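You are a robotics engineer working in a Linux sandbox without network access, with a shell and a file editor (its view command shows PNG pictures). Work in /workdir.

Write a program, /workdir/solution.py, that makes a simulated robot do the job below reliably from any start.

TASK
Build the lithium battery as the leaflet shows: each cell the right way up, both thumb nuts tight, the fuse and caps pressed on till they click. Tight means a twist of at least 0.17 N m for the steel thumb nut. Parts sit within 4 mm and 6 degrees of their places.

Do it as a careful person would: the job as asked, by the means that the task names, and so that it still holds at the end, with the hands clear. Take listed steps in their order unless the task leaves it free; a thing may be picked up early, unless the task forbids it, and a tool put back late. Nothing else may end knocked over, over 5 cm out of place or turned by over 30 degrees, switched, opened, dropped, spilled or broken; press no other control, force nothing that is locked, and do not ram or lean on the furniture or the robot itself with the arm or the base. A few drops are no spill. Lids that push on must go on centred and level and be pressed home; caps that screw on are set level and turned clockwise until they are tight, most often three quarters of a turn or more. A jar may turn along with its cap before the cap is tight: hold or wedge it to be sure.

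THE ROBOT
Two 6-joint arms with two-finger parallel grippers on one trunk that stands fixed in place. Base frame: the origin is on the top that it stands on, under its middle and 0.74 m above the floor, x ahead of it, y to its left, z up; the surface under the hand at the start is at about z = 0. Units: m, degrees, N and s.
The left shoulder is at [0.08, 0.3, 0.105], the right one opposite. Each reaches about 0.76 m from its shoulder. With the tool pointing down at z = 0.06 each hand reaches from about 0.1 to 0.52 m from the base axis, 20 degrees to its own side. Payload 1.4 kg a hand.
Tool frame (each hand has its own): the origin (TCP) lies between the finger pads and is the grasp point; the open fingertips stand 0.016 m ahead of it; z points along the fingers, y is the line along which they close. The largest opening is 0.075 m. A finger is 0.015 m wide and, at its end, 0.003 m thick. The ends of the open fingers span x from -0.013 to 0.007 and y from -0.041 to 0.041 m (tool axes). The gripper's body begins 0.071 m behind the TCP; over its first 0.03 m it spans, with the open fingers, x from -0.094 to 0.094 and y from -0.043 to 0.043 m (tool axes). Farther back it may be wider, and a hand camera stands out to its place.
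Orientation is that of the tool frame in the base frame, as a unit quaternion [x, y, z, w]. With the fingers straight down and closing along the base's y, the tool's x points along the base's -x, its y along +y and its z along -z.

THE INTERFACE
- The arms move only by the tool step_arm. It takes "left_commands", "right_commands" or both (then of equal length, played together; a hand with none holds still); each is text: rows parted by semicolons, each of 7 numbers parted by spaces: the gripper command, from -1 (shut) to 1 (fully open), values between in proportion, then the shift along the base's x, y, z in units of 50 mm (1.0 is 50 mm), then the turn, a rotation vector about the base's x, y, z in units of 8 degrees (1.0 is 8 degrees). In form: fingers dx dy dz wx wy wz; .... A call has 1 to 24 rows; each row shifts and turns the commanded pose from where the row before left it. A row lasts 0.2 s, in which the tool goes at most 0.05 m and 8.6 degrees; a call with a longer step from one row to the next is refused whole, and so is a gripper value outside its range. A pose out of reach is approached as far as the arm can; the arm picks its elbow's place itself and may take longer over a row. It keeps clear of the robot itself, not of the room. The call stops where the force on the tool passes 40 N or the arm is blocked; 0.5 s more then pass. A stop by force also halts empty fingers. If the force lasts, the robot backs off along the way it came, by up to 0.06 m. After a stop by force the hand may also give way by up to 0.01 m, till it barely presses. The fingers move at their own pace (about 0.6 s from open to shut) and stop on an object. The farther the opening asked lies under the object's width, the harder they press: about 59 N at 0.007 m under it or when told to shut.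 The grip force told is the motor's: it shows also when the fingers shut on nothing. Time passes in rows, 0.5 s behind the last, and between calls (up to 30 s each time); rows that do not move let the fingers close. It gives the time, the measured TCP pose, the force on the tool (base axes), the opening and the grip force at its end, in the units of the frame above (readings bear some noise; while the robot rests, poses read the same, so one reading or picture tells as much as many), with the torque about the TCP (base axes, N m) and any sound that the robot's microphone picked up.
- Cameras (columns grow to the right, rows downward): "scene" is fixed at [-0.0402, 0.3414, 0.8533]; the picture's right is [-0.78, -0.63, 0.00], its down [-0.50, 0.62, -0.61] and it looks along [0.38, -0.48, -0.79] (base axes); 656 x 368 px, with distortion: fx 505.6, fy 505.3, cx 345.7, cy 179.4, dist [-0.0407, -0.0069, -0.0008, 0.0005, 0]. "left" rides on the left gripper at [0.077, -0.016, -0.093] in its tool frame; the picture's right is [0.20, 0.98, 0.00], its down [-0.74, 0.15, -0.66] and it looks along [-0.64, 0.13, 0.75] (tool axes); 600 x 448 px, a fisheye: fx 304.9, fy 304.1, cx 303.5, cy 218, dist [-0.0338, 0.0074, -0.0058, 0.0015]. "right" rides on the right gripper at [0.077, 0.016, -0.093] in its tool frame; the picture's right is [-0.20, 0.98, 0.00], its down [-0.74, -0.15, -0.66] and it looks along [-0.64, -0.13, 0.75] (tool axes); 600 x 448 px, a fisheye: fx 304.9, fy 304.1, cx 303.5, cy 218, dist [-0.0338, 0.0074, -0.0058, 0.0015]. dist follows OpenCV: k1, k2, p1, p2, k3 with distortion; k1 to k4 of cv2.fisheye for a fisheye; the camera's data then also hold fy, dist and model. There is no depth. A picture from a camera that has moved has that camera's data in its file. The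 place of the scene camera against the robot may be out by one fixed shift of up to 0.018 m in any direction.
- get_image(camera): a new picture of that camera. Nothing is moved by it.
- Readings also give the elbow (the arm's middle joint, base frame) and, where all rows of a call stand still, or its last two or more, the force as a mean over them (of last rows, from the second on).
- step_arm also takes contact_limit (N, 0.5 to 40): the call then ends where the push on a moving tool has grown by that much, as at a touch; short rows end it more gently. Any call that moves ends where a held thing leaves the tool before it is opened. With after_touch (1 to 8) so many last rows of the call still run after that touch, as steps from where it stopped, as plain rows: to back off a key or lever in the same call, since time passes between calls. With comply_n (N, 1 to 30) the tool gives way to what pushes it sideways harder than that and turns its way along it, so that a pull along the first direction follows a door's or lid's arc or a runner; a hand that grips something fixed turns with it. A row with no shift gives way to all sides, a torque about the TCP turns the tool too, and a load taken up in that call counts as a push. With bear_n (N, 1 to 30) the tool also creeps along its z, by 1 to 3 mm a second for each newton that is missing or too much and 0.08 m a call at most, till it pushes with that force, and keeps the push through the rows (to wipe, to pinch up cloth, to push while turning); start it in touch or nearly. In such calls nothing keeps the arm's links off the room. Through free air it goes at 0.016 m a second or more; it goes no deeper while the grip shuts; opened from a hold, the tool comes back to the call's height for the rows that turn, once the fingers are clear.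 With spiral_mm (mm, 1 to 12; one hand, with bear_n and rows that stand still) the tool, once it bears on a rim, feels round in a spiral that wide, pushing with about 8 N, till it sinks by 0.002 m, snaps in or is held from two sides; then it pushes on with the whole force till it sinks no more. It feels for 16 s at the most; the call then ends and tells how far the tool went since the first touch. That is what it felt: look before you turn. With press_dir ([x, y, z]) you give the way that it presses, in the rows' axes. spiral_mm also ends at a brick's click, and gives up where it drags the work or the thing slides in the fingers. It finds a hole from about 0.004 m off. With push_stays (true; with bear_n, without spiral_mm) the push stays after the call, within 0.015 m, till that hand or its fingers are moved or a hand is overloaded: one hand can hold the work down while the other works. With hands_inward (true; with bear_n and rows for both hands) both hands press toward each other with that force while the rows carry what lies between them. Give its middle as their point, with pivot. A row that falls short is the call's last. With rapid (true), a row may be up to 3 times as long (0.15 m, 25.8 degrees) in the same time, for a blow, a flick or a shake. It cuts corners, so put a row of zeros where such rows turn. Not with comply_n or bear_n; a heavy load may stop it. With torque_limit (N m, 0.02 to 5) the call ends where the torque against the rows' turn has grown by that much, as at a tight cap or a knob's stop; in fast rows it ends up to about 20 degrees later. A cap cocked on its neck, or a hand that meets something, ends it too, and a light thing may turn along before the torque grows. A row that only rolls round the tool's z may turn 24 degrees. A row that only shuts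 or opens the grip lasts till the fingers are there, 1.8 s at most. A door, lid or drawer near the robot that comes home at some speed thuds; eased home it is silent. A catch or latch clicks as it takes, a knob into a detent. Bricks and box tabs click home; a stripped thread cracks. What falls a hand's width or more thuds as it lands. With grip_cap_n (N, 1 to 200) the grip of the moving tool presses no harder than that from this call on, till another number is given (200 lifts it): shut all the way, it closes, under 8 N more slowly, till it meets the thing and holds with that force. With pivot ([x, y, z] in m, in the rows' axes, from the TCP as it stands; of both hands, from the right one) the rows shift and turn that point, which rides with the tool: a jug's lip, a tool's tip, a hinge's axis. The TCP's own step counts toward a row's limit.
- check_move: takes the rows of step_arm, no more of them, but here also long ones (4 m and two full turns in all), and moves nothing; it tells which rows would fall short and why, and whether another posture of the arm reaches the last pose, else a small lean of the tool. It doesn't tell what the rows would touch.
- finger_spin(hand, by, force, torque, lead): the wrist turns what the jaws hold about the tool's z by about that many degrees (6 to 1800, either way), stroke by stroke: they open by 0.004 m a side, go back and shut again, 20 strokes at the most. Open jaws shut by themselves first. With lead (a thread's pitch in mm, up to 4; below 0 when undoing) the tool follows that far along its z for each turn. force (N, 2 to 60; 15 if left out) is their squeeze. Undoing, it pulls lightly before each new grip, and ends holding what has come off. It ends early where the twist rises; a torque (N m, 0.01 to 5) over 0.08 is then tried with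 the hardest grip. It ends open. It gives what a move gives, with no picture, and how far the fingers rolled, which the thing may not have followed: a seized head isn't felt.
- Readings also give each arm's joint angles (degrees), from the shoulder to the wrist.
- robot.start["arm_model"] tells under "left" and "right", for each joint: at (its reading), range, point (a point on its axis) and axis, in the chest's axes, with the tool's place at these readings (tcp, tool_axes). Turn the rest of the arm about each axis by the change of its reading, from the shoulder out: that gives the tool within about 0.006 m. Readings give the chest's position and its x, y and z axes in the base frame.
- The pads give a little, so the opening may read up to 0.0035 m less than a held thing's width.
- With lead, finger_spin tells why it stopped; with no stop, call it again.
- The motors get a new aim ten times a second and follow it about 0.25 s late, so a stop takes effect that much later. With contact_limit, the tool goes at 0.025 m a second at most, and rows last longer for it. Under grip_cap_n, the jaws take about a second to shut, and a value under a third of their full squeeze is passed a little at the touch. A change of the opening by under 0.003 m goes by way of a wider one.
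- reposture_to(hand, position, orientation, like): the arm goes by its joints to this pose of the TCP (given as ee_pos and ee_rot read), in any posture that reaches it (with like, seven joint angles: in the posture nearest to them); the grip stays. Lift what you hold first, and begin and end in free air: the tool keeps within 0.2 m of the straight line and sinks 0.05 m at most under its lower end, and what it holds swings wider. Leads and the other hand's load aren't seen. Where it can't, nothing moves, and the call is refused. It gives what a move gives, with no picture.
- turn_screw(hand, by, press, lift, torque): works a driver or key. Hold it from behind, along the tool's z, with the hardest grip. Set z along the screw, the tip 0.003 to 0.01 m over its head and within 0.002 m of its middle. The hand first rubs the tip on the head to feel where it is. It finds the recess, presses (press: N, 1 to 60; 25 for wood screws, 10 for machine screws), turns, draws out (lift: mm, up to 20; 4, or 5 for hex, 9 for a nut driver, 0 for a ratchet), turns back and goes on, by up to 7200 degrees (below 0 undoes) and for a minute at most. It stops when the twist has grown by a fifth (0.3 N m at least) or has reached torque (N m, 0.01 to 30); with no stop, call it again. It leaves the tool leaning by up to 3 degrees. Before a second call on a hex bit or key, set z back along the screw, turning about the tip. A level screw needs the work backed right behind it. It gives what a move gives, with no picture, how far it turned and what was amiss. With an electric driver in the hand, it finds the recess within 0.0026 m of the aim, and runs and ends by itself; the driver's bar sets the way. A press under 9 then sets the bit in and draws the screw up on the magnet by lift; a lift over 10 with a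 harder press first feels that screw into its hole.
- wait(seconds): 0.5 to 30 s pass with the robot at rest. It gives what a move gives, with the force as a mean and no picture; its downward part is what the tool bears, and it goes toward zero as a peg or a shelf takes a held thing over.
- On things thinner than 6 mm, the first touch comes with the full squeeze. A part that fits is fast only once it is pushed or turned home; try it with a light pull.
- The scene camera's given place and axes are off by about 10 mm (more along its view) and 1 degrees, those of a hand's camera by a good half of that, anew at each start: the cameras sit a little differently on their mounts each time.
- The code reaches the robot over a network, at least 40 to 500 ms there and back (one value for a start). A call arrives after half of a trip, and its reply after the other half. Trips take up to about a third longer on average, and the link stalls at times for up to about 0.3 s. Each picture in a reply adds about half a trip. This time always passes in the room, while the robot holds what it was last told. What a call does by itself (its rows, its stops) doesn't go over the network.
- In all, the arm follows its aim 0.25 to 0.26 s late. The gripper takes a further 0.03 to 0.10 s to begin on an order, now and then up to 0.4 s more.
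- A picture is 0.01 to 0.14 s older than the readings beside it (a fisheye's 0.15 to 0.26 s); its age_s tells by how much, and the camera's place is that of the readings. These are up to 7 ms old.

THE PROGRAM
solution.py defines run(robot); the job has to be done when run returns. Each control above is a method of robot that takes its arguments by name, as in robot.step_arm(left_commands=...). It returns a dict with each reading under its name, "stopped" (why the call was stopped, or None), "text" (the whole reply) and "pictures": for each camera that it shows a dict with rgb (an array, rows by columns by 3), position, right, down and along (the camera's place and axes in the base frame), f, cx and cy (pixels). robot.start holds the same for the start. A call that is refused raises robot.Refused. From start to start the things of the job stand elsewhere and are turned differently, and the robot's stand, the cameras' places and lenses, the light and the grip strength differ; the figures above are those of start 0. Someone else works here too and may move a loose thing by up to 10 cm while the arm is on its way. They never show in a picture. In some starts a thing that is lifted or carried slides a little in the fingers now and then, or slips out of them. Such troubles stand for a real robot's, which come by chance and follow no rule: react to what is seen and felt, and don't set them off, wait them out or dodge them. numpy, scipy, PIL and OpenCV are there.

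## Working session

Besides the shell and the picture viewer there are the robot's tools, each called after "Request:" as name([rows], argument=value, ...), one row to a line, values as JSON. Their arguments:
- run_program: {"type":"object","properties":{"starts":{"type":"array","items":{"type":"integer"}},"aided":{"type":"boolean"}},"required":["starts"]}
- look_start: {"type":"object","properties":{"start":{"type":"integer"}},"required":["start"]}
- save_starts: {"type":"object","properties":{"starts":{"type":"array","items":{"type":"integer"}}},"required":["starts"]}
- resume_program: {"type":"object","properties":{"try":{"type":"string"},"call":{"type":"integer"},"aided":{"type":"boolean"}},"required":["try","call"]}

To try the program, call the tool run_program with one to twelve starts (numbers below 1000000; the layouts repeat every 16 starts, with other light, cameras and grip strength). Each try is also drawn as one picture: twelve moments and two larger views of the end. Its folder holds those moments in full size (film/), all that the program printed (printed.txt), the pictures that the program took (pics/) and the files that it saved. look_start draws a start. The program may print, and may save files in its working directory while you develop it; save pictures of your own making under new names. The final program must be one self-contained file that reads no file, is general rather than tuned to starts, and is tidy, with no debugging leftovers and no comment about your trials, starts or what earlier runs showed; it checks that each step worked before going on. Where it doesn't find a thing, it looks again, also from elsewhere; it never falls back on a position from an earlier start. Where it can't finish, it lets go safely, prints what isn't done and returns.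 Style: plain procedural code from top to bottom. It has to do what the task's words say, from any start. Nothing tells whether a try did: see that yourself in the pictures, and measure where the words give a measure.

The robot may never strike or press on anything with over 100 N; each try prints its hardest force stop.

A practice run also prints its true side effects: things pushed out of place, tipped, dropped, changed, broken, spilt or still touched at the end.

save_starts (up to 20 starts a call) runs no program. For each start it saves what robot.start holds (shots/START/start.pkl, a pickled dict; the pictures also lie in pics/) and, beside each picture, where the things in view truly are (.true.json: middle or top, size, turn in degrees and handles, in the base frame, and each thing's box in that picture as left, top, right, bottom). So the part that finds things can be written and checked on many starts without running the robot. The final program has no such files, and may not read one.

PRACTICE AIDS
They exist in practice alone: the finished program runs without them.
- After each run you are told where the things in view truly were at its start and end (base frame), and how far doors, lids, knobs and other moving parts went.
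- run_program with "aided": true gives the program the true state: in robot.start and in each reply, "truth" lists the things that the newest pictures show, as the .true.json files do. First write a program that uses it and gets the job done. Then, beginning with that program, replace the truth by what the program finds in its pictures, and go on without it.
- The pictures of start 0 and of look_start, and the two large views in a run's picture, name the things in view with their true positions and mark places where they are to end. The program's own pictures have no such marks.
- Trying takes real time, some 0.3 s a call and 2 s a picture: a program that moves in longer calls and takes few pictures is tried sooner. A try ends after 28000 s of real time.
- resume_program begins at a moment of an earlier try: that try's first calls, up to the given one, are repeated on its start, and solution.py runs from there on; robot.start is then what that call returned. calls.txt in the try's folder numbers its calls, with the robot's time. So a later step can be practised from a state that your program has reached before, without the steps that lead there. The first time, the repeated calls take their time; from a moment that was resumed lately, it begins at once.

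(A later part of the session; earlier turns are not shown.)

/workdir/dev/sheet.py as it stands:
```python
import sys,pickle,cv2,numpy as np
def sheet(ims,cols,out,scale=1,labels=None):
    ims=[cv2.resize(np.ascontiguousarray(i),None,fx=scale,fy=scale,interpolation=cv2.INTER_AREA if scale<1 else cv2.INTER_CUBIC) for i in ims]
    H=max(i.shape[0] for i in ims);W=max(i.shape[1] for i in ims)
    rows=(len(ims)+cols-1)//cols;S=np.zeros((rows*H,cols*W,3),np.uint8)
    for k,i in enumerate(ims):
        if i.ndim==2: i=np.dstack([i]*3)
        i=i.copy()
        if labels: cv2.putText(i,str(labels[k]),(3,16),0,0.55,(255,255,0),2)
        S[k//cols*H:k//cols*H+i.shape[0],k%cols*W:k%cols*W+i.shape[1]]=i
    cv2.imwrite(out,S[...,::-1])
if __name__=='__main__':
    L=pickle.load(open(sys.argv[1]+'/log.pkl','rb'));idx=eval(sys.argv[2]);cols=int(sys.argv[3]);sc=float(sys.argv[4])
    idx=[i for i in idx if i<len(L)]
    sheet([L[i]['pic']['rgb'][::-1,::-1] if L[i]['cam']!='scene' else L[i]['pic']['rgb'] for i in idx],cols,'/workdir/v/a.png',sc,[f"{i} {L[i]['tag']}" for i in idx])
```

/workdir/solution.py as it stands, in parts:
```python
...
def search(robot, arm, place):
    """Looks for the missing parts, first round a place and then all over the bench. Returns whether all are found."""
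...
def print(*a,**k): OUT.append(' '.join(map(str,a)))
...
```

```bash
cd /workdir; cat src/3_vision.py src/5_find.py
```

```text
# ---------------------------------------------------------------- pictures

# Hues as (log red / green, log blue / green) against the bench's wood, which evens out the light.
HUES = (('bench', 0, 0), ('bench', 0.08, -0.15), ('bench', -0.08, 0.12), ('grey', -0.42, 0.78), ('grey', -0.28, 0.48),
        ('teal', -1.3, 0.62), ('teal', -2.2, 0.72), ('green', -1.2, -0.05), ('green', -2.1, -0.3),
        ('red', 0.8, 0.6), ('red', 1.3, 0.15), ('red', 2.1, 0.3), ('orange', 0.32, -0.22), ('orange', 0.7, -0.8),
        ('orange', 0.95, -1.8), ('yellow', -0.05, -0.8), ('yellow', 0.1, -1.9))
HUE_STEPS = np.arange(-3, 3, 0.04)
HUE_CHART = np.array([COLOURS.index(hue[0]) for hue in HUES], np.uint8)[
    np.argmin([np.hypot(HUE_STEPS[:, None] - red, HUE_STEPS - blue) for _, red, blue in HUES], axis=0)]
# How well a seen colour fits an expected one: sheen makes black and teal look grey, and steel mirrors the bench.
ALSO_SEEN_AS = {('black', 'grey'): 0.45, ('grey', 'black'): 0.3, ('steel', 'grey'): 1, ('steel', 'black'): 0.4,
                ('steel', 'bench'): 0.45, ('teal', 'grey'): 0.35, ('teal', 'black'): 0.3}
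LIKENESS = np.array([[ALSO_SEEN_AS.get((wanted, seen), wanted == seen) for seen in COLOURS] for wanted in COLOURS],
                    np.float32)
BENCH = (80, 560), (-640, 360)


def project(view, points):
    """The pixels at which points of the base frame are seen."""
    local = carry(inv(view['tool'] @ view['mount']), points)
    radius = np.hypot(local[..., 0], local[..., 1]) + 1e-9
    angle = np.arctan2(radius, local[..., 2])
    bent = angle * np.polyval([*view['dist'][::-1], 1], np.minimum(angle, 1.3) ** 2)
    return local[..., :2] * (bent / radius)[..., None] * view['focal'] + view['centre']


def points_at(view, pixels, depth):
    """The points, at this depth before the camera, that are seen at these pixels."""
    flat = cv2.fisheye.undistortPoints(((pixels - view['centre']) / view['focal'])[:, None],
                                       np.eye(3), np.array(view['dist']))
    return carry(view['tool'] @ view['mount'], depth * np.c_[flat[:, 0], np.ones(len(flat))])


def eye_of(view):
    return (view['tool'] @ view['mount'])[:3, 3]


def in_picture(view, pixels):
    size = view['light'].shape[1::-1]
    framed = np.all((pixels > 4) & (pixels < np.subtract(size, 5)), axis=-1)
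    return framed & (norm(pixels - view['centre'], axis=-1) < 298)


def in_sight(view, points, grown=1.0):
    """Which points lie in the picture and not behind the hand."""
    hand = hand_solids(view['tool'], view['opening'])[:-2]
    return in_picture(view, project(view, points)) & ~hidden(hand, eye_of(view), points, grown)


def sample(image, pixels, mode=cv2.INTER_LINEAR):
    return cv2.remap(image, np.atleast_2d(pixels[..., 0]).astype(np.float32),
                     np.atleast_2d(pixels[..., 1]).astype(np.float32), mode, borderMode=cv2.BORDER_REPLICATE)


def make_view(arm, picture, opening):
    given = np.eye(4)
    given[:3] = np.array([picture['right'], picture['down'], picture['along'],
                          np.multiply(picture['position'], 1000)]).T
    joints = inverse(arm, given @ inv(GIVEN_MOUNT[arm]))
    light = cv2.GaussianBlur((picture['rgb'].astype(np.float32) / 255 + 0.01) ** 2.2, (0, 0), 0.6)
    return {'arm': arm, 'joints': joints, 'tool': tool_at(arm, joints), 'mount': ARMS[arm]['mount'],
            'opening': opening, 'light': light, 'dist': picture['dist'],
            'focal': np.array([picture['f'], picture['fy']]), 'centre': np.array([picture['cx'], picture['cy']])}


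def colours_of(view):
    """The picture as numbers of COLOURS."""
    if 'colours' not in view:
        points = level_grid(np.arange(*BENCH[0], 6), np.arange(*BENCH[1], 6), 0).reshape(-1, 3)
        seen = np.log(sample(view['light'], project(view, points[in_sight(view, points, 5)]))[0])
        warm = seen[(np.abs(seen[:, 0] - seen[:, 1] - 0.46) < 0.35) & (np.abs(seen[:, 2] - seen[:, 1] + 0.77) < 0.3)]
        if len(warm) > 100:
            ARMS[view['arm']]['wood'] = np.exp(np.median(warm, axis=0))
        logs = np.log(view['light'] / ARMS[view['arm']]['wood'] + [0.007, 0.01, 0.022])
        steps = np.clip((logs[..., ::2] - logs[..., 1:2] + 3) / 0.04, 0, len(HUE_STEPS) - 1).astype(int)
        colours = HUE_CHART[steps[..., 0], steps[..., 1]]
        dark = np.where(colours == COLOURS.index('grey'), logs[..., 1] < -0.9, logs.max(axis=2) < -2.3)
        colours[dark] = COLOURS.index('black')
        view['colours'] = colours * open_pixels(view)
    return view['colours']


def open_pixels(view):
    """Which pixels show the room rather than the hand or the lens's rim."""
    height, width = view['light'].shape[:2]
    pixels = level_grid(np.arange(1.5, width, 4), np.arange(1.5, height, 4), 0)[..., :2].reshape(-1, 2)
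    coarse = in_sight(view, points_at(view, pixels, 200), 1.5).reshape(width // 4, height // 4).T
    return coarse.repeat(4, axis=0).repeat(4, axis=1)


def colours_at(view, points):
    return sample(colours_of(view), project(view, points), cv2.INTER_NEAREST)


# ---------------------------------------------------------------- fitting shapes to edges

def nearest_edges(view, pixels, normals, reach):
    """How far along its normal the likeliest edge lies from each pixel, and how clear it is (0 to 1)."""
    if not len(pixels):
        return np.zeros((2, 0))
    steps = np.arange(-reach - 1, reach + 1.01, 0.25)
    across = pixels[:, None] + steps[:, None] * normals[:, None]
    along = normals[:, None, ::-1] * [-1, 1]
    profile = sum(sample(view['light'], across + k * along, cv2.INTER_CUBIC) for k in (-1, 0, 1)) / 3
    slope = norm(profile[:, 4:] - profile[:, :-4], axis=2)
    contrast = slope * 0.4 / np.sqrt(np.maximum(profile[:, 2:-2].mean(axis=2), 0) + 0.01)
    peaks = (slope[:, 1:-1] >= slope[:, :-2]) & (slope[:, 1:-1] > slope[:, 2:])
    merit = peaks * np.minimum(contrast, 0.05 + 0.2 * contrast)[:, 1:-1] * np.exp(-(steps[3:-3] / reach) ** 2)
    rows, best = np.arange(len(pixels)), merit.argmax(axis=1) + 1
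    before, peak, after = (slope[rows, best + k] for k in (-1, 0, 1))
    offsets = steps[best + 2] + 0.25 * np.clip(0.5 * (before - after) / (before - 2 * peak + after - 1e-9), -1, 1)
    return offsets, np.clip(contrast[rows, best] / 0.03 - 0.25, 0, 1) * (merit.max(axis=1) > 0)


def visible_edges(view, kind, pose, others, riders=()):
    """The edges, in its own frame, that are seen of a shape and of the parts (kind, pose on it) that it bears."""
    if kind == 'fingers':
        return FINGER_EDGES
    eye, edges, solids = eye_of(view), [], []
    for piece, within in [(kind, np.eye(4)), *riders]:
        own = np.vstack([EDGES[piece], upright_edges(SHAPES[piece], carry(inv(pose @ within), eye))])
        edges.append(np.hstack([carry(within, own[:, :3]), own[:, 3:] @ within[:3, :3].T]))
        solids += solids_of(piece, within)
    edges = np.vstack(edges)
    edges = edges[~hidden(solids, carry(inv(pose), eye), edges[:, :3], -0.4)]
    points = carry(pose, edges[:, :3])
    return edges[in_sight(view, points) & ~hidden(others, eye, points, 0.8)]


def in_pixels(view, pose, edges):
    """Where the edges of a shape in this pose are seen, and their normals there."""
    pixels = project(view, carry(pose, edges[:, :3]))
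    tangents = project(view, carry(pose, edges[:, :3] + 0.1 * edges[:, 3:])) - pixels
    return pixels, tangents[:, ::-1] * [1, -1] / (norm(tangents, axis=1)[:, None] + 1e-9)


def found_edges(offsets, clear):
    return np.sqrt(clear) * np.exp(-(offsets / 0.8) ** 2)


def fit(view, kind, pose, spread, others=(), reaches=(7, 4, 2.5, 1.5), axes=None, riders=()):
    """Moves a shape onto the picture's edges, by about the spread (along and about its own or the given axes).

    Returns the pose, the share of its visible edges that the picture shows, and their number.
    """
    axes = pose if axes is None else axes
    change, stiffness, within = np.zeros(6), 1 / np.square(spread), inv(axes) @ pose
    for reach in reaches:
        now = axes @ twist(change) @ within
        edges = visible_edges(view, kind, now, others, riders)
        if len(edges) < 10:
            return pose, 0.0, 0
        pixels, normals = in_pixels(view, now, edges)
        offsets, clear = nearest_edges(view, pixels, normals, reach)
        nudged = np.array([carry(axes @ twist(change + 1e-4 * unit) @ within, edges[:, :3]) for unit in np.eye(6)])
        slopes = ((project(view, nudged) - pixels) * normals).sum(axis=2) / 1e-4
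        step = np.zeros(6)
        for width in np.array([1.0, 0.5, 0.3, 0.2, 0.2]) * reach:
            weighted = slopes * clear / (1 + ((offsets - step @ slopes) / width) ** 2) ** 2 / 0.5 ** 2
            step = np.linalg.solve(weighted @ slopes.T + np.diag(stiffness), weighted @ offsets - stiffness * change)
        change += step
    return axes @ twist(change) @ within, found_edges(offsets - step @ slopes, clear).mean(), len(edges)


def agreement(view, kind, pose, others):
    """How well a part's edges and the picture's edges round about account for each other (0 to 1)."""
    if 'ridges' not in view:
        ridges = cv2.Canny(np.uint8(250 * np.sqrt(view['light'])), 45, 90, L2gradient=True) * open_pixels(view)
        view['ridges'] = np.argwhere(ridges)[:, ::-1]
    edges = visible_edges(view, kind, pose, others)
    if len(edges) < 10:
        return 0.0
    pixels, normals = in_pixels(view, pose, edges)
    middle, spacing = pixels.mean(axis=0), 1 + 2.5 * view['focal'][0] / norm(eye_of(view) - pose[:3, 3])
    ridges = view['ridges'][norm(view['ridges'] - middle, axis=1) < 1.5 * norm(pixels - middle, axis=1).max()]
    if len(ridges) < 10:
        return 0.0
    offsets = ridges[~hidden(others, eye_of(view), points_at(view, ridges, 600), 2), None] - pixels
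    own = (np.abs((offsets * normals).sum(axis=2)) < 1.3) & (norm(offsets, axis=2) < spacing)
    crowding = (norm(pixels[:, None] - pixels, axis=2) < spacing).sum(axis=1)
    support = np.average(found_edges(*nearest_edges(view, pixels, normals, 1.5)), weights=1 / crowding)
    return np.sqrt(support * own.any(axis=1).sum() / (len(own) + 5))


def colour_match(view, kind, pose, others=()):
    """How well the picture has the part's colours where it should (0 to 1), and how much of the part it shows."""
    points, inner, colours = (values[::1 + len(values) // 500] for values in SKINS[kind])
    facing = ~hidden(SOLIDS[kind], carry(inv(pose), eye_of(view)), points, -0.4)
    points, colours = carry(pose, inner[facing]), colours[facing]
    seen = colours_at(view, points)[0]
    shown = (seen > 0) & ~hidden(others, eye_of(view), points, 0)
    if shown.sum() < 10:
        return 0.0, 0.0
    counts = np.bincount(colours[shown])
    matches = np.bincount(colours[shown], LIKENESS[colours, seen][shown]) / np.maximum(counts, 1)
    return np.exp(np.average(np.log(0.1 + 0.9 * matches), weights=np.sqrt(counts))), shown.mean()


# ---------------------------------------------------------------- finding parts

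def evidence(views, prism, xs, ys, height):
    """Maps from -1 to 1: that a place lies on the prism's top, and that it lies beside the prism."""
    likeness = LIKENESS[COLOURS.index(prism[7])]
    on, beside, count = np.zeros((3, len(xs), len(ys)), np.float32)
    for view in views:
        top, bottom = (colours_at(view, level_grid(xs, ys, height + z)) for z in (prism[6], prism[5]))
        weight = (top > 0) / (1 + np.hypot(xs[:, None] - eye_of(view)[0], ys - eye_of(view)[1]) / 150) ** 2
        on += weight * (2 * likeness[top] - 1)
        beside += weight * np.where((likeness[top] == 1) & (likeness[bottom] == 1), -1, 1)
        count += weight
    return on / (count + 0.01), beside / (count + 0.01)


def guesses(views, kind, area, count, height=0):
    """The likeliest poses of a part that stands at this height, by the colours of its tops."""
    shape = SHAPES[kind]
    size = np.hypot(*shape[0][3:5]) / 2 + 6
    step = 1.2 + size / 30
    edge = int(size / step)
    xs, ys = (np.arange(low - size, high + size, step) for low, high in area)
    offsets = step * np.arange(-edge, edge + 1)
    yaws = np.arange(0, PERIOD[kind] + 1e-6, 2.5 * step / size)
    scores, total = np.zeros((len(yaws), len(xs), len(ys)), np.float32), 0
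    for prism in shape:
        if not prism[7] or prism[3] < size / 2 - 7 or not on_top(shape, prism, level_grid(offsets, offsets, 0)).any():
            continue
        on, beside = evidence(views, prism, xs, ys, height)
        total += prism[3]
        for score, yaw in zip(scores, yaws):
            local = carry(turn(z=-yaw), level_grid(offsets, offsets, 0))
            top, outside = on_top(shape, prism, local), gap(prism, local)
            ring = (outside > 1) & (outside < 3 + 2 * step)
            for hole in (other for other in shape if not other[7] and other[5] == 0):
                ring |= (gap(hole, local) < -1) & (outside < 0)
            score += prism[3] * (cv2.filter2D(on, -1, top / max(top.sum(), 1))
                                 + cv2.filter2D(beside, -1, ring / ring.sum()))
    best = scores.max(axis=0)[edge:-edge, edge:-edge] / total
    peaks = np.argwhere((best >= cv2.dilate(best, np.ones((7, 7)))) & (best > 0.7))
    return [at(xs[i], ys[j], height, yaws[scores[:, i, j].argmax()])
            for i, j in peaks[np.argsort(-best[tuple(peaks.T)])][:count] + edge]


def around(pose, radius):
    return [(centre - radius, centre + radius) for centre in pose[:2, 3]]


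# ---------------------------------------------------------------- the parts on the bench

# Every part that has been found: its kind, its pose, and the seat it has been put into, if any.
PARTS = []
NEEDED = {'holder': 1, 'cover': 1, 'frame': 1, 'plus cell': 4, 'minus cell': 4, 'wide link': 1, 'red link': 1,
          'black link': 1, 'fuse': 1, 'red cap': 1, 'nut': 2, 'black cap': 1}
STANDING = np.array([8, 8, 1, 0.4 * DEG, 0.4 * DEG, 8 * DEG])
SURE, VERY_SURE = 0.25, 0.45
FLAT = np.cos(3 * DEG)


def solids_in(parts):
    return [planes for part in parts for planes in solids_of(part['kind'], part['pose'])]


def solids_but(*left_out):
    return solids_in(part for part in PARTS if not any(part is other for other in left_out))


def overlaps(kind, pose, parts):
    """Whether a part in this pose would take up the place of one of these; one that isn't level may rest on another."""
    for part in parts:
        if min(pose[2, 2], part['pose'][2, 2]) > FLAT:
            taken = gap(SHAPES[part['kind']][0], carry(inv(part['pose']) @ pose, SKINS[kind][0])).min() < -3
        else:
            taken = distance(solids_in([part]), middle_of(kind, pose)[None]) < min(core(kind)[3:5]) / 5
        if taken:
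            return True
    return False


def judge(view, kind, pose, others, spread=STANDING, reaches=(6, 4, 2.5, 1.5)):
    """Fits a guess. Returns the pose, how sure it is (0 to 1) and how well the view shows it."""
    fitted, support, _ = fit(view, kind, pose, spread, others, reaches, at(*middle_of(kind, pose)))
    match, shown = colour_match(view, kind, fitted, others)
    return fitted, support * match * (shown > 0.35), (shown > 0.35) * shown ** 2 / norm(eye_of(view) - pose[:3, 3]) ** 2


def credit(view, kind, pose, others):
    """How sure a fitted pose is against other ways of lying, which needs it to leave no edges over."""
    match, shown = colour_match(view, kind, pose, others)
    return agreement(view, kind, pose, others) * np.sqrt(match) * (shown > 0.35)


def verdict(views, kind, pose, others):
    """Fits a guess in the views that show it best. Returns the pose and how sure it is."""
    best = sorted(views, key=lambda view: -colour_match(view, kind, pose, others)[1] / norm(eye_of(view) - pose[:3, 3]))
    poses, sures, worths = zip(*[judge(view, kind, pose, others) for view in best[:3]])
    return poses[np.argmax(np.multiply(sures, worths))], np.dot(sures, worths) / (sum(worths) + 1e-12)


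def standing_finds(views, kind, area, known):
    """Poses of standing parts of this kind other than the known ones, each with how sure it is."""
    turns = [at(), at(yaw=np.pi)][:1 + (PERIOD[kind] > np.pi)]
    return [max((verdict(views, kind, guess @ turned, solids_in(known)) for turned in turns),
                key=lambda found: found[1])
            for guess in guesses(views, kind, area, NEEDED[kind] + 6) if not overlaps(kind, guess, known)]


def patches(view, kind, area, others):
    """Points just over the bench that show a small patch of a part's main colour which nothing known accounts for."""
    _, _, _, width, _, _, _, colour = core(kind)
    grid = level_grid(*(np.arange(low - 40, high + 40, 2.0) for low, high in area), 10)
    coloured = LIKENESS[COLOURS.index(colour)][colours_at(view, grid)] == 1
    coloured[coloured] = ~hidden(others, eye_of(view), grid[coloured], 1)
    cleaned = cv2.morphologyEx(np.uint8(coloured), cv2.MORPH_OPEN, np.ones((2, 2)))
    _, labels, sizes, _ = cv2.connectedComponentsWithStats(cleaned)
    small = np.float32((labels > 0) & (sizes[labels, 2:4].max(axis=2) < 2.5 * width))
    merit = cv2.GaussianBlur(small, (0, 0), 0.18 * width) - cv2.GaussianBlur(small, (0, 0), 0.45 * width)
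    peaks = (merit >= cv2.dilate(merit, np.ones((11, 11)))) & (merit > 0.12)
    peaks[peaks] = ~hidden(ROOM.values(), eye_of(view), grid[peaks], 4)
    return grid[peaks][np.argsort(-merit[peaks])][:3]


def askew_finds(view, kind, area, others):
    """Poses of a wide, flat part that may rest on something else."""
    starts = [guess @ at(yaw=yaw) for height in (0, 18) for guess in guesses([view], kind, area, 2, height)
              for yaw in (0, np.pi)[:1 + (PERIOD[kind] > np.pi)]]
    fits = [judge(view, kind, start, others, LOOSE * [1, 1, 1, 3, 3, 1], (20, 14, *REACHES)) for start in starts]
    return [pose for pose, sure, _ in fits if pose[2, 2] < FLAT and sure > VERY_SURE]


def right_way_round(view, kind, pose):
    """The pose, turned end for end where a lying fuse needs that: only its end with the label isn't plain yellow."""
    if kind != 'fuse' or abs(pose[2, 2]) > 0.5:
        return pose
    middle = middle_of(kind, pose)
    near, far = sorted([pose, at(*middle, np.pi) @ at(*-middle) @ pose],
                       key=lambda pose: (middle - eye_of(view)) @ pose[:3, 2])
    seen = colours_at(view, carry(near, level_grid(np.arange(-7, 8), np.arange(-4, 5), 26)))
    return far if (seen == COLOURS.index('yellow')).mean() > 0.5 else near


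def fallen_finds(view, kind, area, others):
    """Poses of a part that has fallen over: for each patch of its colour, the best fit of each way of lying."""
    eye, found = eye_of(view), []
    shifts = [at(*np.multiply(shift, core(kind)[3] / 4.5)) for shift in itertools.product((-1, 0, 1), repeat=2)]
    for patch, (lean, side) in itertools.product(patches(view, kind, area, others), FALLS[kind]):
        rest = at(5 * (lean == 180)) @ lying(kind, lean * DEG, side * DEG)
        x, y, _ = eye + (patch - eye) * (eye[2] - 1.3 * middle_of(kind, rest)[2]) / (eye[2] - patch[2])
        rough = [judge(view, kind, at(x, y, 0, yaw) @ rest, others, reaches=(10, 6)) for yaw in ALL_ROUND]
        rough.sort(key=lambda entry: -entry[1])
        fine = [judge(view, kind, shift @ entry[0], others)[0] for entry in rough[:3] for shift in shifts]
        found.append(max(fine, key=lambda pose: credit(view, kind, pose, others)))
    return found


def in_the_open(view, kind, pose, others):
    """Whether a find has bare bench about it, as a mark on the wall or the leaflet has not."""
    middle = middle_of(kind, pose)
    radius = norm(carry(pose, HULLS[kind]) - middle, axis=1).max() + 10
    ring = outline(disc(*middle[:2], radius, 0, 0), middle[2])[:, :3]
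    seen = colours_at(view, ring)[0][~hidden(others, eye_of(view), ring, 2)]
    bare = (seen == COLOURS.index('bench')).sum() >= 0.7 * (seen > 0).sum()
    return bare and distance(ROOM.values(), middle[None]) > 16 and remoteness(pose) > 105


def finds_after_fall(view, kind, area, hints=()):
    """Poses of a part that may lie in any way, each with how sure it is; in doubt it is taken to stand."""
    others = solids_in(PARTS)
    poses = [pose for pose, sure in standing_finds([view], kind, area, PARTS) if sure > least_sure(kind)]
    poses += (fallen_finds if kind in FALLS else askew_finds)(view, kind, area, others)
    poses += [judge(view, kind, hint, others, reaches=REACHES)[0] for hint in hints]
    found = [(pose, credit(view, kind, pose, others) + 0.05 * (pose[2, 2] > FLAT)) for pose in poses
             if kind not in SMALL or in_the_open(view, kind, pose, others)]
    return [(right_way_round(view, kind, pose), sure) for pose, sure in found if sure > 0.35]


def least_sure(kind):
    return VERY_SURE if kind in LANDMARKS else SURE


def missing(kind):
    return NEEDED[kind] - sum(part['kind'] == kind for part in PARTS)


def loose():
    return [part for part in PARTS if part['seat'] is None]


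def seated():
    return [part for part in PARTS if part['seat'] is not None]


def is_known(part):
    return any(other is part for other in PARTS)


def forget(part):
    PARTS[:] = [other for other in PARTS if other is not part]


def adopt(finds):
    """Adds to PARTS the surest of these finds, listed by kind, as far as such are missing. Returns the new parts."""
    known = len(PARTS)
    for _, kind, pose in sorted(((sure, kind, pose) for kind in finds for pose, sure in finds[kind]),
                                key=lambda entry: -entry[0]):
        if missing(kind) and not overlaps(kind, pose, PARTS):
            PARTS.append({'kind': kind, 'pose': pose, 'seat': None, 'moves': 0})
    return PARTS[known:]


def find_parts(views, kinds, area):
    adopt({kind: [(pose, sure) for pose, sure in standing_finds(views, kind, area, PARTS) if sure > SURE]
           for kind in kinds})


def part_of(kind):
    return next(part for part in PARTS if part['kind'] == kind)


def marks_shown(views, pose):
    """Above zero where the holder's red plus marks are seen as this pose expects them, below where they lack."""
    marks = carry(pose, [[[x + dx, -47.5, 13 + dz] for dx in (-3, 0, 3) for dz in (-3, 0, 3)] for x in COLUMNS[::2]])
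    votes = 0
    for view in views:
        towards = eye_of(view) - marks.mean(axis=(0, 1))
        facing = -towards @ pose[:3, 1] / norm(towards)
        for mark, seen in zip(marks, colours_at(view, marks)):
            if facing > 0.3 and seen.all() and not hidden(solids_but(part_of('holder')), eye_of(view), mark, 2).any():
                votes += facing * (1 if (seen == COLOURS.index('red')).sum() > 1 else -1)
    return votes


# ---------------------------------------------------------------- the room

# The wall on the right, the leaflet ahead and the wiring board on the left, as solids.
ROOM = {}
BARE_BENCH = list(BENCH)
LEAFLET_WIDTH, LEAFLET_LEAN, BOARD_HEIGHT = 424, 0.3, 80


def first_run(covered):
    """For each row, the index at which a long covered stretch begins; NaN where there is none."""
    runs = np.lib.stride_tricks.sliding_window_view(covered, 12, axis=1).all(axis=2)
    return np.where(runs.any(axis=1), runs.argmax(axis=1), np.nan)


def map_room(views):
    """Finds where the bare bench ends around the holder. Returns the area in which parts can lie."""
    y = part_of('holder')['pose'][1, 3]
    xs, ys = np.arange(200, 700, 4), y + np.arange(-560, 561, 4)
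    grid = level_grid(xs, ys, 0)
    seen = np.array([colours_at(view, grid) for view in views])
    covered = (seen > 0).any(axis=0) & ~(seen == COLOURS.index('bench')).any(axis=0)
    for part in PARTS:
        covered &= gap(SHAPES[part['kind']][0], carry(inv(part['pose']), grid)) > 3
    middle, near = len(ys) // 2, xs < 480
    wall = y - 4 * np.nanpercentile(first_run(covered[near, middle::-1]), 60)
    board = y + 4 * np.nanmedian(np.append(first_run(covered[near, middle:]), 140))
    feet = 480 + 4 * first_run(covered[~near].T)
    usual = np.nanmedian(feet[np.abs(ys - y) < 150])
    on = (np.abs(feet - usual) < 20) & (ys > wall + 20) & (ys < board - 20)
    counts = np.convolve(on, np.ones(LEAFLET_WIDTH // 4), 'same')
    ends = ys[counts == counts.max()].mean() + np.array([-0.5, 0.5]) * (LEAFLET_WIDTH + 10)
    line_of_foot = np.polyfit(ys[on], feet[on], 1)
    ROOM['leaflet'] = faces([(np.polyval(line_of_foot, end) + dx, end, z) for end in ends
                             for dx, z in ((0, 0), (200, 0), (300 * LEAFLET_LEAN, 300))])
    ROOM['wall'] = np.array([[0, 1, 0, -wall]])
    ROOM['board'] = np.array([[0, -1, 0, board], [0, 0, 1, -BOARD_HEIGHT]])
    return (60, usual + 40), (wall, board)
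```

```bash
cd /workdir; export OMP_NUM_THREADS=1; python3 dev/mk.py; python3 - <<'E'
import ast,re,builtins
s=open('/workdir/solution.py').read();t=ast.parse(s)
names=set()
for n in t.body:
    if isinstance(n,ast.FunctionDef): names.add(n.name)
    if isinstance(n,ast.Assign):
        for x in n.targets:
            for y in ast.walk(x):
                if isinstance(y,ast.Name): names.add(y.id)
used=[n.id for n in ast.walk(t) if isinstance(n,ast.Name) and isinstance(n.ctx,ast.Load)]
print('unused',[n for n in names if n not in used])
stored={n.id for n in ast.walk(t) if isinstance(n,ast.Name) and isinstance(n.ctx,ast.Store)}|{a.arg for n in ast.walk(t) if isinstance(n,ast.arguments) for a in n.args+[x for x in (n.vararg,n.kwarg) if x]}|{n.name for n in ast.walk(t) if isinstance(n,ast.FunctionDef)}|{(a.asname or a.name) for n in ast.walk(t) if isinstance(n,(ast.Import,ast.ImportFrom)) for a in n.names}|{n.name for n in ast.walk(t) if isinstance(n,ast.ExceptHandler)}
print('undefined',{u for u in used if u not in stored and not hasattr(builtins,u)})
for f in ast.walk(t):
    if isinstance(f,ast.FunctionDef):
        L={n.id for n in ast.walk(f) if isinstance(n,ast.Name) and isinstance(n.ctx,ast.Load)}
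        S={n.id for n in ast.walk(f) if isinstance(n,ast.Name) and isinstance(n.ctx,ast.Store)}|{a.arg for a in f.args.args}
        if S-L-{'_'}: print(f.name,S-L-{'_'})
print(len(s.splitlines()),max(map(len,s.splitlines())))
print([l for l in s.splitlines() if re.search(r'open\(|pickle|truth|debug|trial|print\(',l)])
for m in re.finditer(r'\n\n\n\n|[^\n]\n# -----',s): print('spacing at line',s[:m.start()].count('\n'))
for m in re.finditer(r'[^\n]\n\n# -----',s): print('one blank at line',s[:m.start()].count('\n'))
E
cat dev/mk.py
```

```text
unused ['run']
undefined set()
guesses {'score'}
2338 120
['def in_the_open(view, kind, pose, others):', '             if kind not in SMALL or in_the_open(view, kind, pose, others)]', "        print('Not all parts were found.')", "                print(f'A {kind} could not be put in.')", "            print('The nuts could not be tightened.')", "        print('The robot refused a call:', refusal)", "    print('Not done: ' + ', '.join(undone) if undone else 'The battery is built.')"]
spacing at line 1491
one blank at line 1371
# mk.py exp.py [run tag [k]]: solution.py = src + hooks + experiment (+ state at a mark of an earlier run)
import sys,glob,pickle,base64,zlib
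src=''.join(open(f).read() for f in sorted(glob.glob('/workdir/src/[0-9]*.py')))
if len(sys.argv)>1:
    src=src.replace('def run(robot)','def main(robot)')+'\n'+open('/workdir/dev/hook.py').read()+'\n'+open(sys.argv[1]).read()
    if len(sys.argv)>2:
        L=[e for e in pickle.load(open(glob.glob('/workdir/runs/%s*'%sys.argv[2])[0]+'/log.pkl','rb')) if e['tag']==sys.argv[3]]
        s=L[int(sys.argv[4]) if len(sys.argv)>4 else 0]['state'];print('resume at call',s['calls'])
        src+='\nSTATE=%r\n'%base64.b64encode(zlib.compress(pickle.dumps(s)))
open('/workdir/solution.py','w').write(src)
```

```bash
cd /workdir; export OMP_NUM_THREADS=1; python3 - <<'E'
import glob
for f in sorted(glob.glob('/workdir/src/[0-9]*.py'))[1:]:
    s=open(f).read();open(f,'w').write('\n\n'+s.strip('\n')+'\n')
f='/workdir/src/1_geometry.py';s=open(f).read();open(f,'w').write(s.strip('\n')+'\n')
E
python3 dev/mk.py; python3 - <<'E'
import re
s=open('/workdir/solution.py').read()
print([s[:m.start()].count('\n') for m in re.finditer(r'\n\n\n\n|[^\n]\n# -----|[^\n]\n\n# -----',s)],len(s.splitlines()))
exec(s);print('loads', run)
E
tail -32 solution.py; cp solution.py dev/clean_052.py; rm -rf dev/src_052; cp -r src dev/src_052
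```

```text
[] 2338
loads <function run at 0x7f3df59a9c60>
        if name in ('cells', 'frame', 'cover'):
            make_room(robot)
        for kind, seat in seats:
            if not build_in(robot, kind, seat):
                print(f'A {kind} could not be put in.')
                return
        if name == 'nuts' and not fasten(robot, *[part for part in PARTS if part['kind'] == 'nut']):
            print('The nuts could not be tightened.')
            return
        undone.remove(name)


def finish(robot):
    """Leaves both hands empty and clear of the work."""
    for arm in SIDE:
        free_hand(robot, arm)
        if holds(arm):
            slide(robot, arm, at(z=-tool_of(arm)[2, 3]) @ tool_of(arm), contact_limit=8)
            let_go(robot, arm, PICK_ROOM)
    for arm in SIDE:
        park(robot, arm)


def run(robot):
    undone = ['cells', 'frame', 'links', 'cover', 'nuts', 'fuse', 'caps']
    begin(robot)
    try:
        build(robot, undone)
    except robot.Refused as refusal:
        print('The robot refused a call:', refusal)
    finish(robot)
    print('Not done: ' + ', '.join(undone) if undone else 'The battery is built.')
```

Request:
run_program(starts=[149,150,151,152,154,155,156,157,158,159,160,161])

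```text
start 149: the program ran to its end; ended at 1831 s after 843 calls; force stops 0; side effects: none; picture: runs/052_start149/film.png
truly, at the start (base frame, m): black cell holder middle [0.343, -0.243, 0.057], turned 92.0 degrees; lithium cell middle [0.225, -0.058, 0.035], turned -112.0 degrees; lithium cell middle [0.327, -0.106, 0.035], turned -76.0 degrees; lithium cell middle [0.186, 0.003, 0.035], turned -74.0 degrees; lithium cell middle [0.368, 0.029, 0.035], turned -50.0 degrees; lithium cell middle [0.421, 0.091, 0.035], turned 91.0 degrees; lithium cell middle [0.413, -0.038, 0.035], turned -86.0 degrees; lithium cell middle [0.199, 0.085, 0.035], turned -71.0 degrees; lithium cell middle [0.288, -0.026, 0.035], turned -80.0 degrees; orange cell frame middle [0.195, -0.482, 0.005], turned -13.0 degrees; wide copper link middle [0.487, -0.001, 0.009], turned -147.0 degrees; red terminal link middle [0.46, -0.163, 0.019], turned -129.0 degrees; black terminal link middle [0.491, -0.306, 0.019], turned 138.0 degrees; grey battery cover middle [0.444, -0.472, 0.016], turned -101.0 degrees; steel thumb nut middle [0.186, -0.135, 0.009], turned -102.0 degrees; steel thumb nut middle [0.23, -0.169, 0.009], turned -81.0 degrees
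truly, at the end (base frame, m): black cell holder middle [0.342, -0.244, 0.057], turned 91.0 degrees; lithium cell middle [0.319, -0.226, 0.041], turned -41.0 degrees; lithium cell middle [0.364, -0.297, 0.041], turned -106.0 degrees; lithium cell middle [0.318, -0.191, 0.041], turned 166.0 degrees; lithium cell middle [0.362, -0.189, 0.041], turned 130.0 degrees; lithium cell middle [0.32, -0.298, 0.041], turned -107.0 degrees; lithium cell middle [0.364, -0.226, 0.041], turned 79.0 degrees; lithium cell middle [0.32, -0.263, 0.041], turned -161.0 degrees; lithium cell middle [0.364, -0.262, 0.041], turned 101.0 degrees; orange cell frame middle [0.341, -0.245, 0.08], turned 91.0 degrees; red terminal link middle [0.341, -0.298, 0.095], turned 91.0 degrees; grey battery cover middle [0.341, -0.244, 0.1], turned 91.0 degrees; steel thumb nut middle [0.34, -0.158, 0.108], turned -171.0 degrees; steel thumb nut middle [0.344, -0.33, 0.108], turned 177.0 degrees; yellow block fuse middle [0.361, -0.244, 0.113], turned 91.0 degrees; red terminal cap middle [0.353, -0.297, 0.111], turned 109.0 degrees
The battery is built.

start 150: the program ran to its end; ended at 2305 s after 1028 calls; force stops 0; side effects: none; picture: runs/052_start150/film.png
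truly, at the start (base frame, m): 
truly, at the end (base frame, m): black cell holder middle [0.391, -0.135, 0.057], turned -85.0 degrees; lithium cell middle [0.364, -0.083, 0.041], turned 83.0 degrees; lithium cell middle [0.373, -0.19, 0.041], turned 110.0 degrees; lithium cell middle [0.371, -0.154, 0.041], turned 51.0 degrees; lithium cell middle [0.409, -0.079, 0.041], turned -111.0 degrees; lithium cell middle [0.367, -0.118, 0.041], turned 45.0 degrees; lithium cell middle [0.412, -0.115, 0.041], turned 41.0 degrees; orange cell frame middle [0.391, -0.135, 0.08], turned -86.0 degrees; wide copper link middle [0.391, -0.136, 0.084], turned 95.0 degrees; red terminal link middle [0.387, -0.082, 0.095], turned -86.0 degrees; grey battery cover middle [0.392, -0.134, 0.1], turned -85.0 degrees; steel thumb nut middle [0.383, -0.049, 0.108], turned -140.0 degrees; steel thumb nut middle [0.399, -0.221, 0.108], turned 1.0 degrees; yellow block fuse middle [0.372, -0.136, 0.113], turned -85.0 degrees; red terminal cap middle [0.375, -0.082, 0.111], turned 81.0 degrees; black terminal cap middle [0.383, -0.189, 0.111], turned -71.0 degrees
The battery is built.

start 151: the program ran to its end; ended at 1824 s after 766 calls; force stops 0; side effects: none; picture: runs/052_start151/film.png
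truly, at the start (base frame, m): 
truly, at the end (base frame, m): black cell holder middle [0.353, -0.238, 0.057], turned -78.0 degrees; lithium cell middle [0.335, -0.26, 0.041], turned -10.0 degrees; lithium cell middle [0.321, -0.19, 0.041], turned -140.0 degrees; lithium cell middle [0.327, -0.226, 0.041], turned 109.0 degrees; lithium cell middle [0.364, -0.181, 0.041], turned -124.0 degrees; lithium cell middle [0.342, -0.296, 0.041], turned -137.0 degrees; orange cell frame middle [0.353, -0.238, 0.08], turned -78.0 degrees; red terminal link middle [0.342, -0.185, 0.095], turned -79.0 degrees; grey battery cover middle [0.354, -0.238, 0.1], turned -78.0 degrees; steel thumb nut middle [0.371, -0.322, 0.108], turned 124.0 degrees; steel thumb nut middle [0.335, -0.154, 0.108], turned -132.0 degrees; yellow block fuse middle [0.334, -0.242, 0.113], turned -78.0 degrees; red terminal cap middle [0.33, -0.187, 0.111], turned -64.0 degrees; black terminal cap middle [0.351, -0.293, 0.11], turned -19.0 degrees; blue lead middle [0.294, 0.325, 0.007]; orange lead middle [0.331, 0.304, 0.012]
The battery is built.

start 152: the program ran to its end; ended at 1999 s after 859 calls; force stops 0; side effects: none; picture: runs/052_start152/film.png
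truly, at the start (base frame, m): 
truly, at the end (base frame, m): black cell holder middle [0.342, -0.231, 0.057], turned -94.0 degrees; lithium cell middle [0.318, -0.248, 0.041], turned 173.0 degrees; lithium cell middle [0.362, -0.25, 0.041], turned 51.0 degrees; lithium cell middle [0.316, -0.283, 0.041], turned -103.0 degrees; lithium cell middle [0.365, -0.215, 0.041], turned -81.0 degrees; lithium cell middle [0.324, -0.175, 0.041], turned -116.0 degrees; lithium cell middle [0.367, -0.179, 0.041], turned 53.0 degrees; lithium cell middle [0.321, -0.211, 0.041], turned 9.0 degrees; lithium cell middle [0.36, -0.286, 0.041], turned -91.0 degrees; orange cell frame middle [0.341, -0.231, 0.08], turned 86.0 degrees; wide copper link middle [0.341, -0.23, 0.084], turned 86.0 degrees; red terminal link middle [0.345, -0.177, 0.095], turned -95.0 degrees; black terminal link middle [0.337, -0.285, 0.095], turned -93.0 degrees; grey battery cover middle [0.342, -0.231, 0.1], turned -94.0 degrees; steel thumb nut middle [0.348, -0.145, 0.108], turned -74.0 degrees; steel thumb nut middle [0.336, -0.316, 0.108], turned 121.0 degrees
The battery is built.

start 154: the program ran to its end; ended at 2063 s after 885 calls; force stops 0; side effects: none; picture: runs/052_start154/film.png
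truly, at the start (base frame, m): black cell holder middle [0.354, -0.122, 0.057], turned -92.0 degrees; lithium cell middle [0.26, 0.051, 0.035], turned -43.0 degrees; lithium cell middle [0.348, 0.14, 0.035], turned -102.0 degrees; lithium cell middle [0.19, -0.008, 0.035], turned -76.0 degrees; lithium cell middle [0.485, 0.078, 0.035], turned -117.0 degrees; lithium cell middle [0.475, 0.172, 0.035], turned -122.0 degrees; lithium cell middle [0.404, 0.054, 0.035], turned -97.0 degrees; lithium cell middle [0.166, 0.064, 0.035], turned -84.0 degrees; lithium cell middle [0.328, 0.049, 0.035], turned -66.0 degrees; orange cell frame middle [0.226, -0.375, 0.005], turned 7.0 degrees; wide copper link middle [0.465, -0.074, 0.009], turned -1.0 degrees; red terminal link middle [0.396, 0.134, 0.019], turned 1.0 degrees; black terminal link middle [0.454, -0.216, 0.019], turned -86.0 degrees; grey battery cover middle [0.422, -0.371, 0.016], turned -93.0 degrees; steel thumb nut middle [0.186, -0.068, 0.009], turned -71.0 degrees; steel thumb nut middle [0.256, -0.047, 0.009], turned 10.0 degrees
truly, at the end (base frame, m): black cell holder middle [0.353, -0.123, 0.057], turned -92.0 degrees; lithium cell middle [0.33, -0.14, 0.041], turned 166.0 degrees; lithium cell middle [0.373, -0.177, 0.041], turned -17.0 degrees; lithium cell middle [0.329, -0.176, 0.041], turned 137.0 degrees; lithium cell middle [0.333, -0.069, 0.041], turned 22.0 degrees; lithium cell middle [0.332, -0.105, 0.041], turned 33.0 degrees; orange cell frame middle [0.353, -0.124, 0.08], turned 87.0 degrees; wide copper link middle [0.352, -0.124, 0.084], turned -93.0 degrees; red terminal link middle [0.355, -0.07, 0.095], turned -92.0 degrees; black terminal link middle [0.349, -0.178, 0.095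], turned -93.0 degrees; grey battery cover middle [0.353, -0.124, 0.1], turned -92.0 degrees; steel thumb nut middle [0.35, -0.209, 0.108], turned 142.0 degrees; steel thumb nut middle [0.356, -0.037, 0.108], turned 46.0 degrees; yellow block fuse middle [0.333, -0.123, 0.113], turned -93.0 degrees; red terminal cap middle [0.343, -0.07, 0.11], turned -76.0 degrees; black terminal cap middle [0.337, -0.178, 0.111], turned 151.0 degrees
The battery is built.

start 155: the program ran to its end; ended at 1771 s after 829 calls; force stops 0; side effects: none; picture: runs/052_start155/film.png
truly, at the start (base frame, m): black cell holder middle [0.361, -0.229, 0.057], turned -82.0 degrees; lithium cell middle [0.261, -0.049, 0.035], turned -71.0 degrees; lithium cell middle [0.343, 0.014, 0.035], turned -79.0 degrees; lithium cell middle [0.217, 0.018, 0.035], turned -60.0 degrees; lithium cell middle [0.495, 0.032, 0.035], turned -102.0 degrees; lithium cell middle [0.406, 0.078, 0.035], turned -160.0 degrees; lithium cell middle [0.404, -0.005, 0.035], turned -103.0 degrees; lithium cell middle [0.237, 0.096, 0.035], turned -115.0 degrees; lithium cell middle [0.376, -0.062, 0.035], turned -74.0 degrees; orange cell frame middle [0.209, -0.473, 0.005], turned -133.0 degrees; wide copper link middle [0.481, -0.177, 0.009], turned -83.0 degrees; red terminal link middle [0.494, -0.05, 0.019], turned 127.0 degrees; black terminal link middle [0.489, -0.312, 0.019], turned -80.0 degrees; grey battery cover middle [0.446, -0.465, 0.016], turned -98.0 degrees; steel thumb nut middle [0.192, -0.122, 0.009], turned -111.0 degrees; steel thumb nut middle [0.262, -0.103, 0.009], turned -86.0 degrees
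truly, at the end (base frame, m): black cell holder middle [0.359, -0.231, 0.057], turned -82.0 degrees; lithium cell middle [0.34, -0.252, 0.041], turned 162.0 degrees; lithium cell middle [0.383, -0.246, 0.041], turned 79.0 degrees; lithium cell middle [0.344, -0.287, 0.041], turned -167.0 degrees; lithium cell middle [0.33, -0.18, 0.041], turned 178.0 degrees; lithium cell middle [0.374, -0.175, 0.041], turned 25.0 degrees; lithium cell middle [0.335, -0.216, 0.041], turned 103.0 degrees; lithium cell middle [0.379, -0.211, 0.041], turned 85.0 degrees; orange cell frame middle [0.359, -0.232, 0.08], turned -83.0 degrees; wide copper link middle [0.358, -0.231, 0.084], turned -82.0 degrees; red terminal link middle [0.352, -0.179, 0.095], turned -83.0 degrees; black terminal link middle [0.365, -0.285, 0.095], turned -83.0 degrees; grey battery cover middle [0.36, -0.232, 0.1], turned -83.0 degrees; steel thumb nut middle [0.371, -0.316, 0.108], turned 157.0 degrees; steel thumb nut middle [0.348, -0.146, 0.108], turned 142.0 degrees; yellow block fuse middle [0.34, -0.234, 0.113], turned -83.0 degrees
The battery is built.

start 156: the program ran to its end; ended at 1915 s after 812 calls; force stops 0; side effects: none; picture: runs/052_start156/film.png
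truly, at the start (base frame, m): 
truly, at the end (base frame, m): black cell holder middle [0.377, -0.226, 0.057], turned -93.0 degrees; lithium cell middle [0.354, -0.243, 0.041], turned -54.0 degrees; lithium cell middle [0.358, -0.171, 0.041], turned 144.0 degrees; lithium cell middle [0.352, -0.278, 0.041], turned -63.0 degrees; lithium cell middle [0.401, -0.21, 0.041], turned -38.0 degrees; lithium cell middle [0.398, -0.246, 0.041], turned 174.0 degrees; lithium cell middle [0.402, -0.174, 0.041], turned -60.0 degrees; lithium cell middle [0.355, -0.207, 0.041], turned -24.0 degrees; lithium cell middle [0.396, -0.281, 0.041], turned -157.0 degrees; orange cell frame middle [0.378, -0.227, 0.08], turned -93.0 degrees; wide copper link middle [0.378, -0.227, 0.084], turned -92.0 degrees; red terminal link middle [0.381, -0.174, 0.095], turned -93.0 degrees; black terminal link middle [0.375, -0.281, 0.095], turned -93.0 degrees; grey battery cover middle [0.378, -0.226, 0.1], turned -93.0 degrees; steel thumb nut middle [0.382, -0.14, 0.108], turned 148.0 degrees; steel thumb nut middle [0.372, -0.312, 0.108], turned 8.0 degrees
The battery is built.

start 157: the program ran to its end; ended at 1983 s after 880 calls; force stops 0; side effects: none; picture: runs/052_start157/film.png
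truly, at the start (base frame, m): 
truly, at the end (base frame, m): black cell holder middle [0.35, -0.117, 0.057], turned -89.0 degrees; lithium cell middle [0.327, -0.064, 0.041], turned 103.0 degrees; lithium cell middle [0.328, -0.135, 0.041], turned 161.0 degrees; lithium cell middle [0.329, -0.171, 0.041], turned -48.0 degrees; lithium cell middle [0.328, -0.1, 0.041], turned -155.0 degrees; orange cell frame middle [0.35, -0.118, 0.08], turned -89.0 degrees; red terminal link middle [0.35, -0.064, 0.095], turned -90.0 degrees; black terminal link middle [0.351, -0.171, 0.095], turned -89.0 degrees; grey battery cover middle [0.35, -0.117, 0.1], turned -89.0 degrees; steel thumb nut middle [0.352, -0.203, 0.108], turned 57.0 degrees; steel thumb nut middle [0.349, -0.031, 0.108], turned -95.0 degrees; yellow block fuse middle [0.33, -0.118, 0.113], turned -89.0 degrees; red terminal cap middle [0.338, -0.064, 0.111], turned 43.0 degrees; black terminal cap middle [0.339, -0.171, 0.111], turned 51.0 degrees
The battery is built.

start 158: the program ran to its end; ended at 1952 s after 910 calls; force stops 0; side effects: none; picture: runs/052_start158/film.png
truly, at the start (base frame, m): 
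truly, at the end (base frame, m): black cell holder middle [0.354, -0.121, 0.057], turned -81.0 degrees; lithium cell middle [0.324, -0.072, 0.041], turned -94.0 degrees; lithium cell middle [0.384, -0.171, 0.041], turned 37.0 degrees; lithium cell middle [0.34, -0.179, 0.041], turned 10.0 degrees; lithium cell middle [0.335, -0.142, 0.041], turned 38.0 degrees; lithium cell middle [0.329, -0.107, 0.041], turned -83.0 degrees; orange cell frame middle [0.354, -0.122, 0.08], turned 98.0 degrees; wide copper link middle [0.354, -0.122, 0.084], turned -82.0 degrees; red terminal link middle [0.347, -0.068, 0.095], turned -83.0 degrees; black terminal link middle [0.362, -0.174, 0.095], turned -82.0 degrees; grey battery cover middle [0.354, -0.121, 0.1], turned -82.0 degrees; steel thumb nut middle [0.341, -0.036, 0.108], turned -151.0 degrees; steel thumb nut middle [0.367, -0.206, 0.108], turned -153.0 degrees; yellow block fuse middle [0.334, -0.123, 0.112], turned -82.0 degrees; red terminal cap middle [0.335, -0.069, 0.111], turned 65.0 degrees; black terminal cap middle [0.35, -0.176, 0.11], turned -161.0 degrees
The battery is built.

start 159: the program ran to its end; ended at 1906 s after 801 calls; force stops 1, the hardest at 48 N; side effects: none; picture: runs/052_start159/film.png
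truly, at the start (base frame, m): 
truly, at the end (base frame, m): black cell holder middle [0.364, -0.346, 0.057], turned -90.0 degrees; lithium cell middle [0.342, -0.292, 0.041], turned 64.0 degrees; lithium cell middle [0.342, -0.364, 0.041], turned 120.0 degrees; lithium cell middle [0.342, -0.328, 0.041], turned 25.0 degrees; lithium cell middle [0.386, -0.399, 0.041], turned 147.0 degrees; lithium cell middle [0.387, -0.364, 0.041], turned 175.0 degrees; lithium cell middle [0.386, -0.291, 0.041], turned 11.0 degrees; lithium cell middle [0.386, -0.328, 0.041], turned -137.0 degrees; lithium cell middle [0.342, -0.399, 0.041], turned -5.0 degrees; orange cell frame middle [0.364, -0.346, 0.08], turned -91.0 degrees; wide copper link middle [0.363, -0.346, 0.084], turned 89.0 degrees; red terminal link middle [0.364, -0.292, 0.095], turned -91.0 degrees; black terminal link middle [0.363, -0.4, 0.095], turned -90.0 degrees; grey battery cover middle [0.364, -0.346, 0.1], turned -91.0 degrees; steel thumb nut middle [0.364, -0.26, 0.108], turned -115.0 degrees; steel thumb nut middle [0.364, -0.432, 0.108], turned -37.0 degrees
The battery is built.

start 160: the program ran to its end; ended at 1975 s after 818 calls; force stops 0; side effects: none; picture: runs/052_start160/film.png
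truly, at the start (base frame, m): 
truly, at the end (base frame, m): black cell holder middle [0.357, -0.092, 0.057], turned -90.0 degrees; lithium cell middle [0.335, -0.11, 0.041], turned 15.0 degrees; lithium cell middle [0.334, -0.039, 0.041], turned 18.0 degrees; lithium cell middle [0.335, -0.074, 0.041], turned -106.0 degrees; lithium cell middle [0.379, -0.039, 0.041], turned -164.0 degrees; lithium cell middle [0.335, -0.146, 0.041], turned -72.0 degrees; orange cell frame middle [0.357, -0.093, 0.08], turned -90.0 degrees; red terminal link middle [0.357, -0.04, 0.095], turned -90.0 degrees; black terminal link middle [0.356, -0.147, 0.095], turned -90.0 degrees; grey battery cover middle [0.357, -0.092, 0.1], turned -90.0 degrees; steel thumb nut middle [0.357, -0.006, 0.108], turned 180.0 degrees; steel thumb nut middle [0.358, -0.178, 0.108], turned -35.0 degrees; yellow block fuse middle [0.337, -0.092, 0.113], turned -90.0 degrees; red terminal cap middle [0.345, -0.04, 0.11], turned 43.0 degrees; black terminal cap middle [0.344, -0.147, 0.111], turned 125.0 degrees; blue lead middle [0.294, 0.425, 0.007]
The battery is built.

start 161: the program ran to its end; ended at 2179 s after 931 calls; force stops 0; side effects: none; picture: runs/052_start161/film.png
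truly, at the start (base frame, m): 
truly, at the end (base frame, m): black cell holder middle [0.413, -0.251, 0.057], turned -26.0 degrees; lithium cell middle [0.374, -0.207, 0.041], turned 149.0 degrees; lithium cell middle [0.439, -0.238, 0.041], turned 104.0 degrees; lithium cell middle [0.406, -0.223, 0.041], turned -94.0 degrees; lithium cell middle [0.453, -0.295, 0.041], turned 9.0 degrees; lithium cell middle [0.356, -0.247, 0.041], turned -103.0 degrees; lithium cell middle [0.421, -0.278, 0.041], turned -62.0 degrees; lithium cell middle [0.388, -0.263, 0.041], turned -156.0 degrees; lithium cell middle [0.472, -0.254, 0.041], turned 79.0 degrees; orange cell frame middle [0.412, -0.251, 0.08], turned 154.0 degrees; wide copper link middle [0.412, -0.251, 0.084], turned -25.0 degrees; black terminal link middle [0.461, -0.275, 0.095], turned -25.0 degrees; grey battery cover middle [0.412, -0.251, 0.1], turned -26.0 degrees; steel thumb nut middle [0.491, -0.288, 0.108], turned -109.0 degrees; steel thumb nut middle [0.336, -0.213, 0.108], turned 39.0 degrees; yellow block fuse middle [0.403, -0.269, 0.112], turned -26.0 degrees
The battery is built.
```

```bash
cd /workdir; export OMP_NUM_THREADS=1; cmp solution.py dev/clean_052.py && echo same; ls runs/052_start159 runs/052_start159/film; ls runs/052_start159/pics | wc -l; ls runs/052_start159/pics | tail -4; head -5 runs/052_start159/calls.txt; cut -d' ' -f4- runs/052_start159/calls.txt | sort | uniq -c | sort -rn | head; cat dev/last.py; python3 dev/last.py 052
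```

```text
same
runs/052_start159:
calls.txt
film
film.png
pics
printed.txt
solution.py

runs/052_start159/film:
00_0s.png
01_67s.png
02_117s.png
03_195s.png
04_315s.png
05_450s.png
06_693s.png
07_903s.png
08_1123s.png
09_1391s.png
10_1629s.png
11_1906s.png
488
855_right.json
855_right.png
859_right.json
859_right.png
1 3.9 s step_arm
2 7.3 s step_arm
3 7.6 s get_image
4 12.2 s step_arm
5 12.5 s get_image
    560 step_arm
    241 get_image
# last.py run [starts]: the last picture that the program took in each try
import sys,glob,cv2,os,numpy as np
sys.path.insert(0,'/workdir/dev')
from sheet import sheet
ims=[];lab=[]
for d in sorted(glob.glob('/workdir/runs/%s_start*'%sys.argv[1])):
    if sys.argv[2:] and d.split('start')[1] not in sys.argv[2:]: continue
    f=max(glob.glob(d+'/pics/*.png'),key=lambda f:int(os.path.basename(f).split('_')[0]))
    ims.append(cv2.imread(f)[0:400,100:500][::-1,::-1,::-1]);lab.append(d.split('start')[1])
sheet(ims,4,'/workdir/v/a.png',1.0,lab)
```

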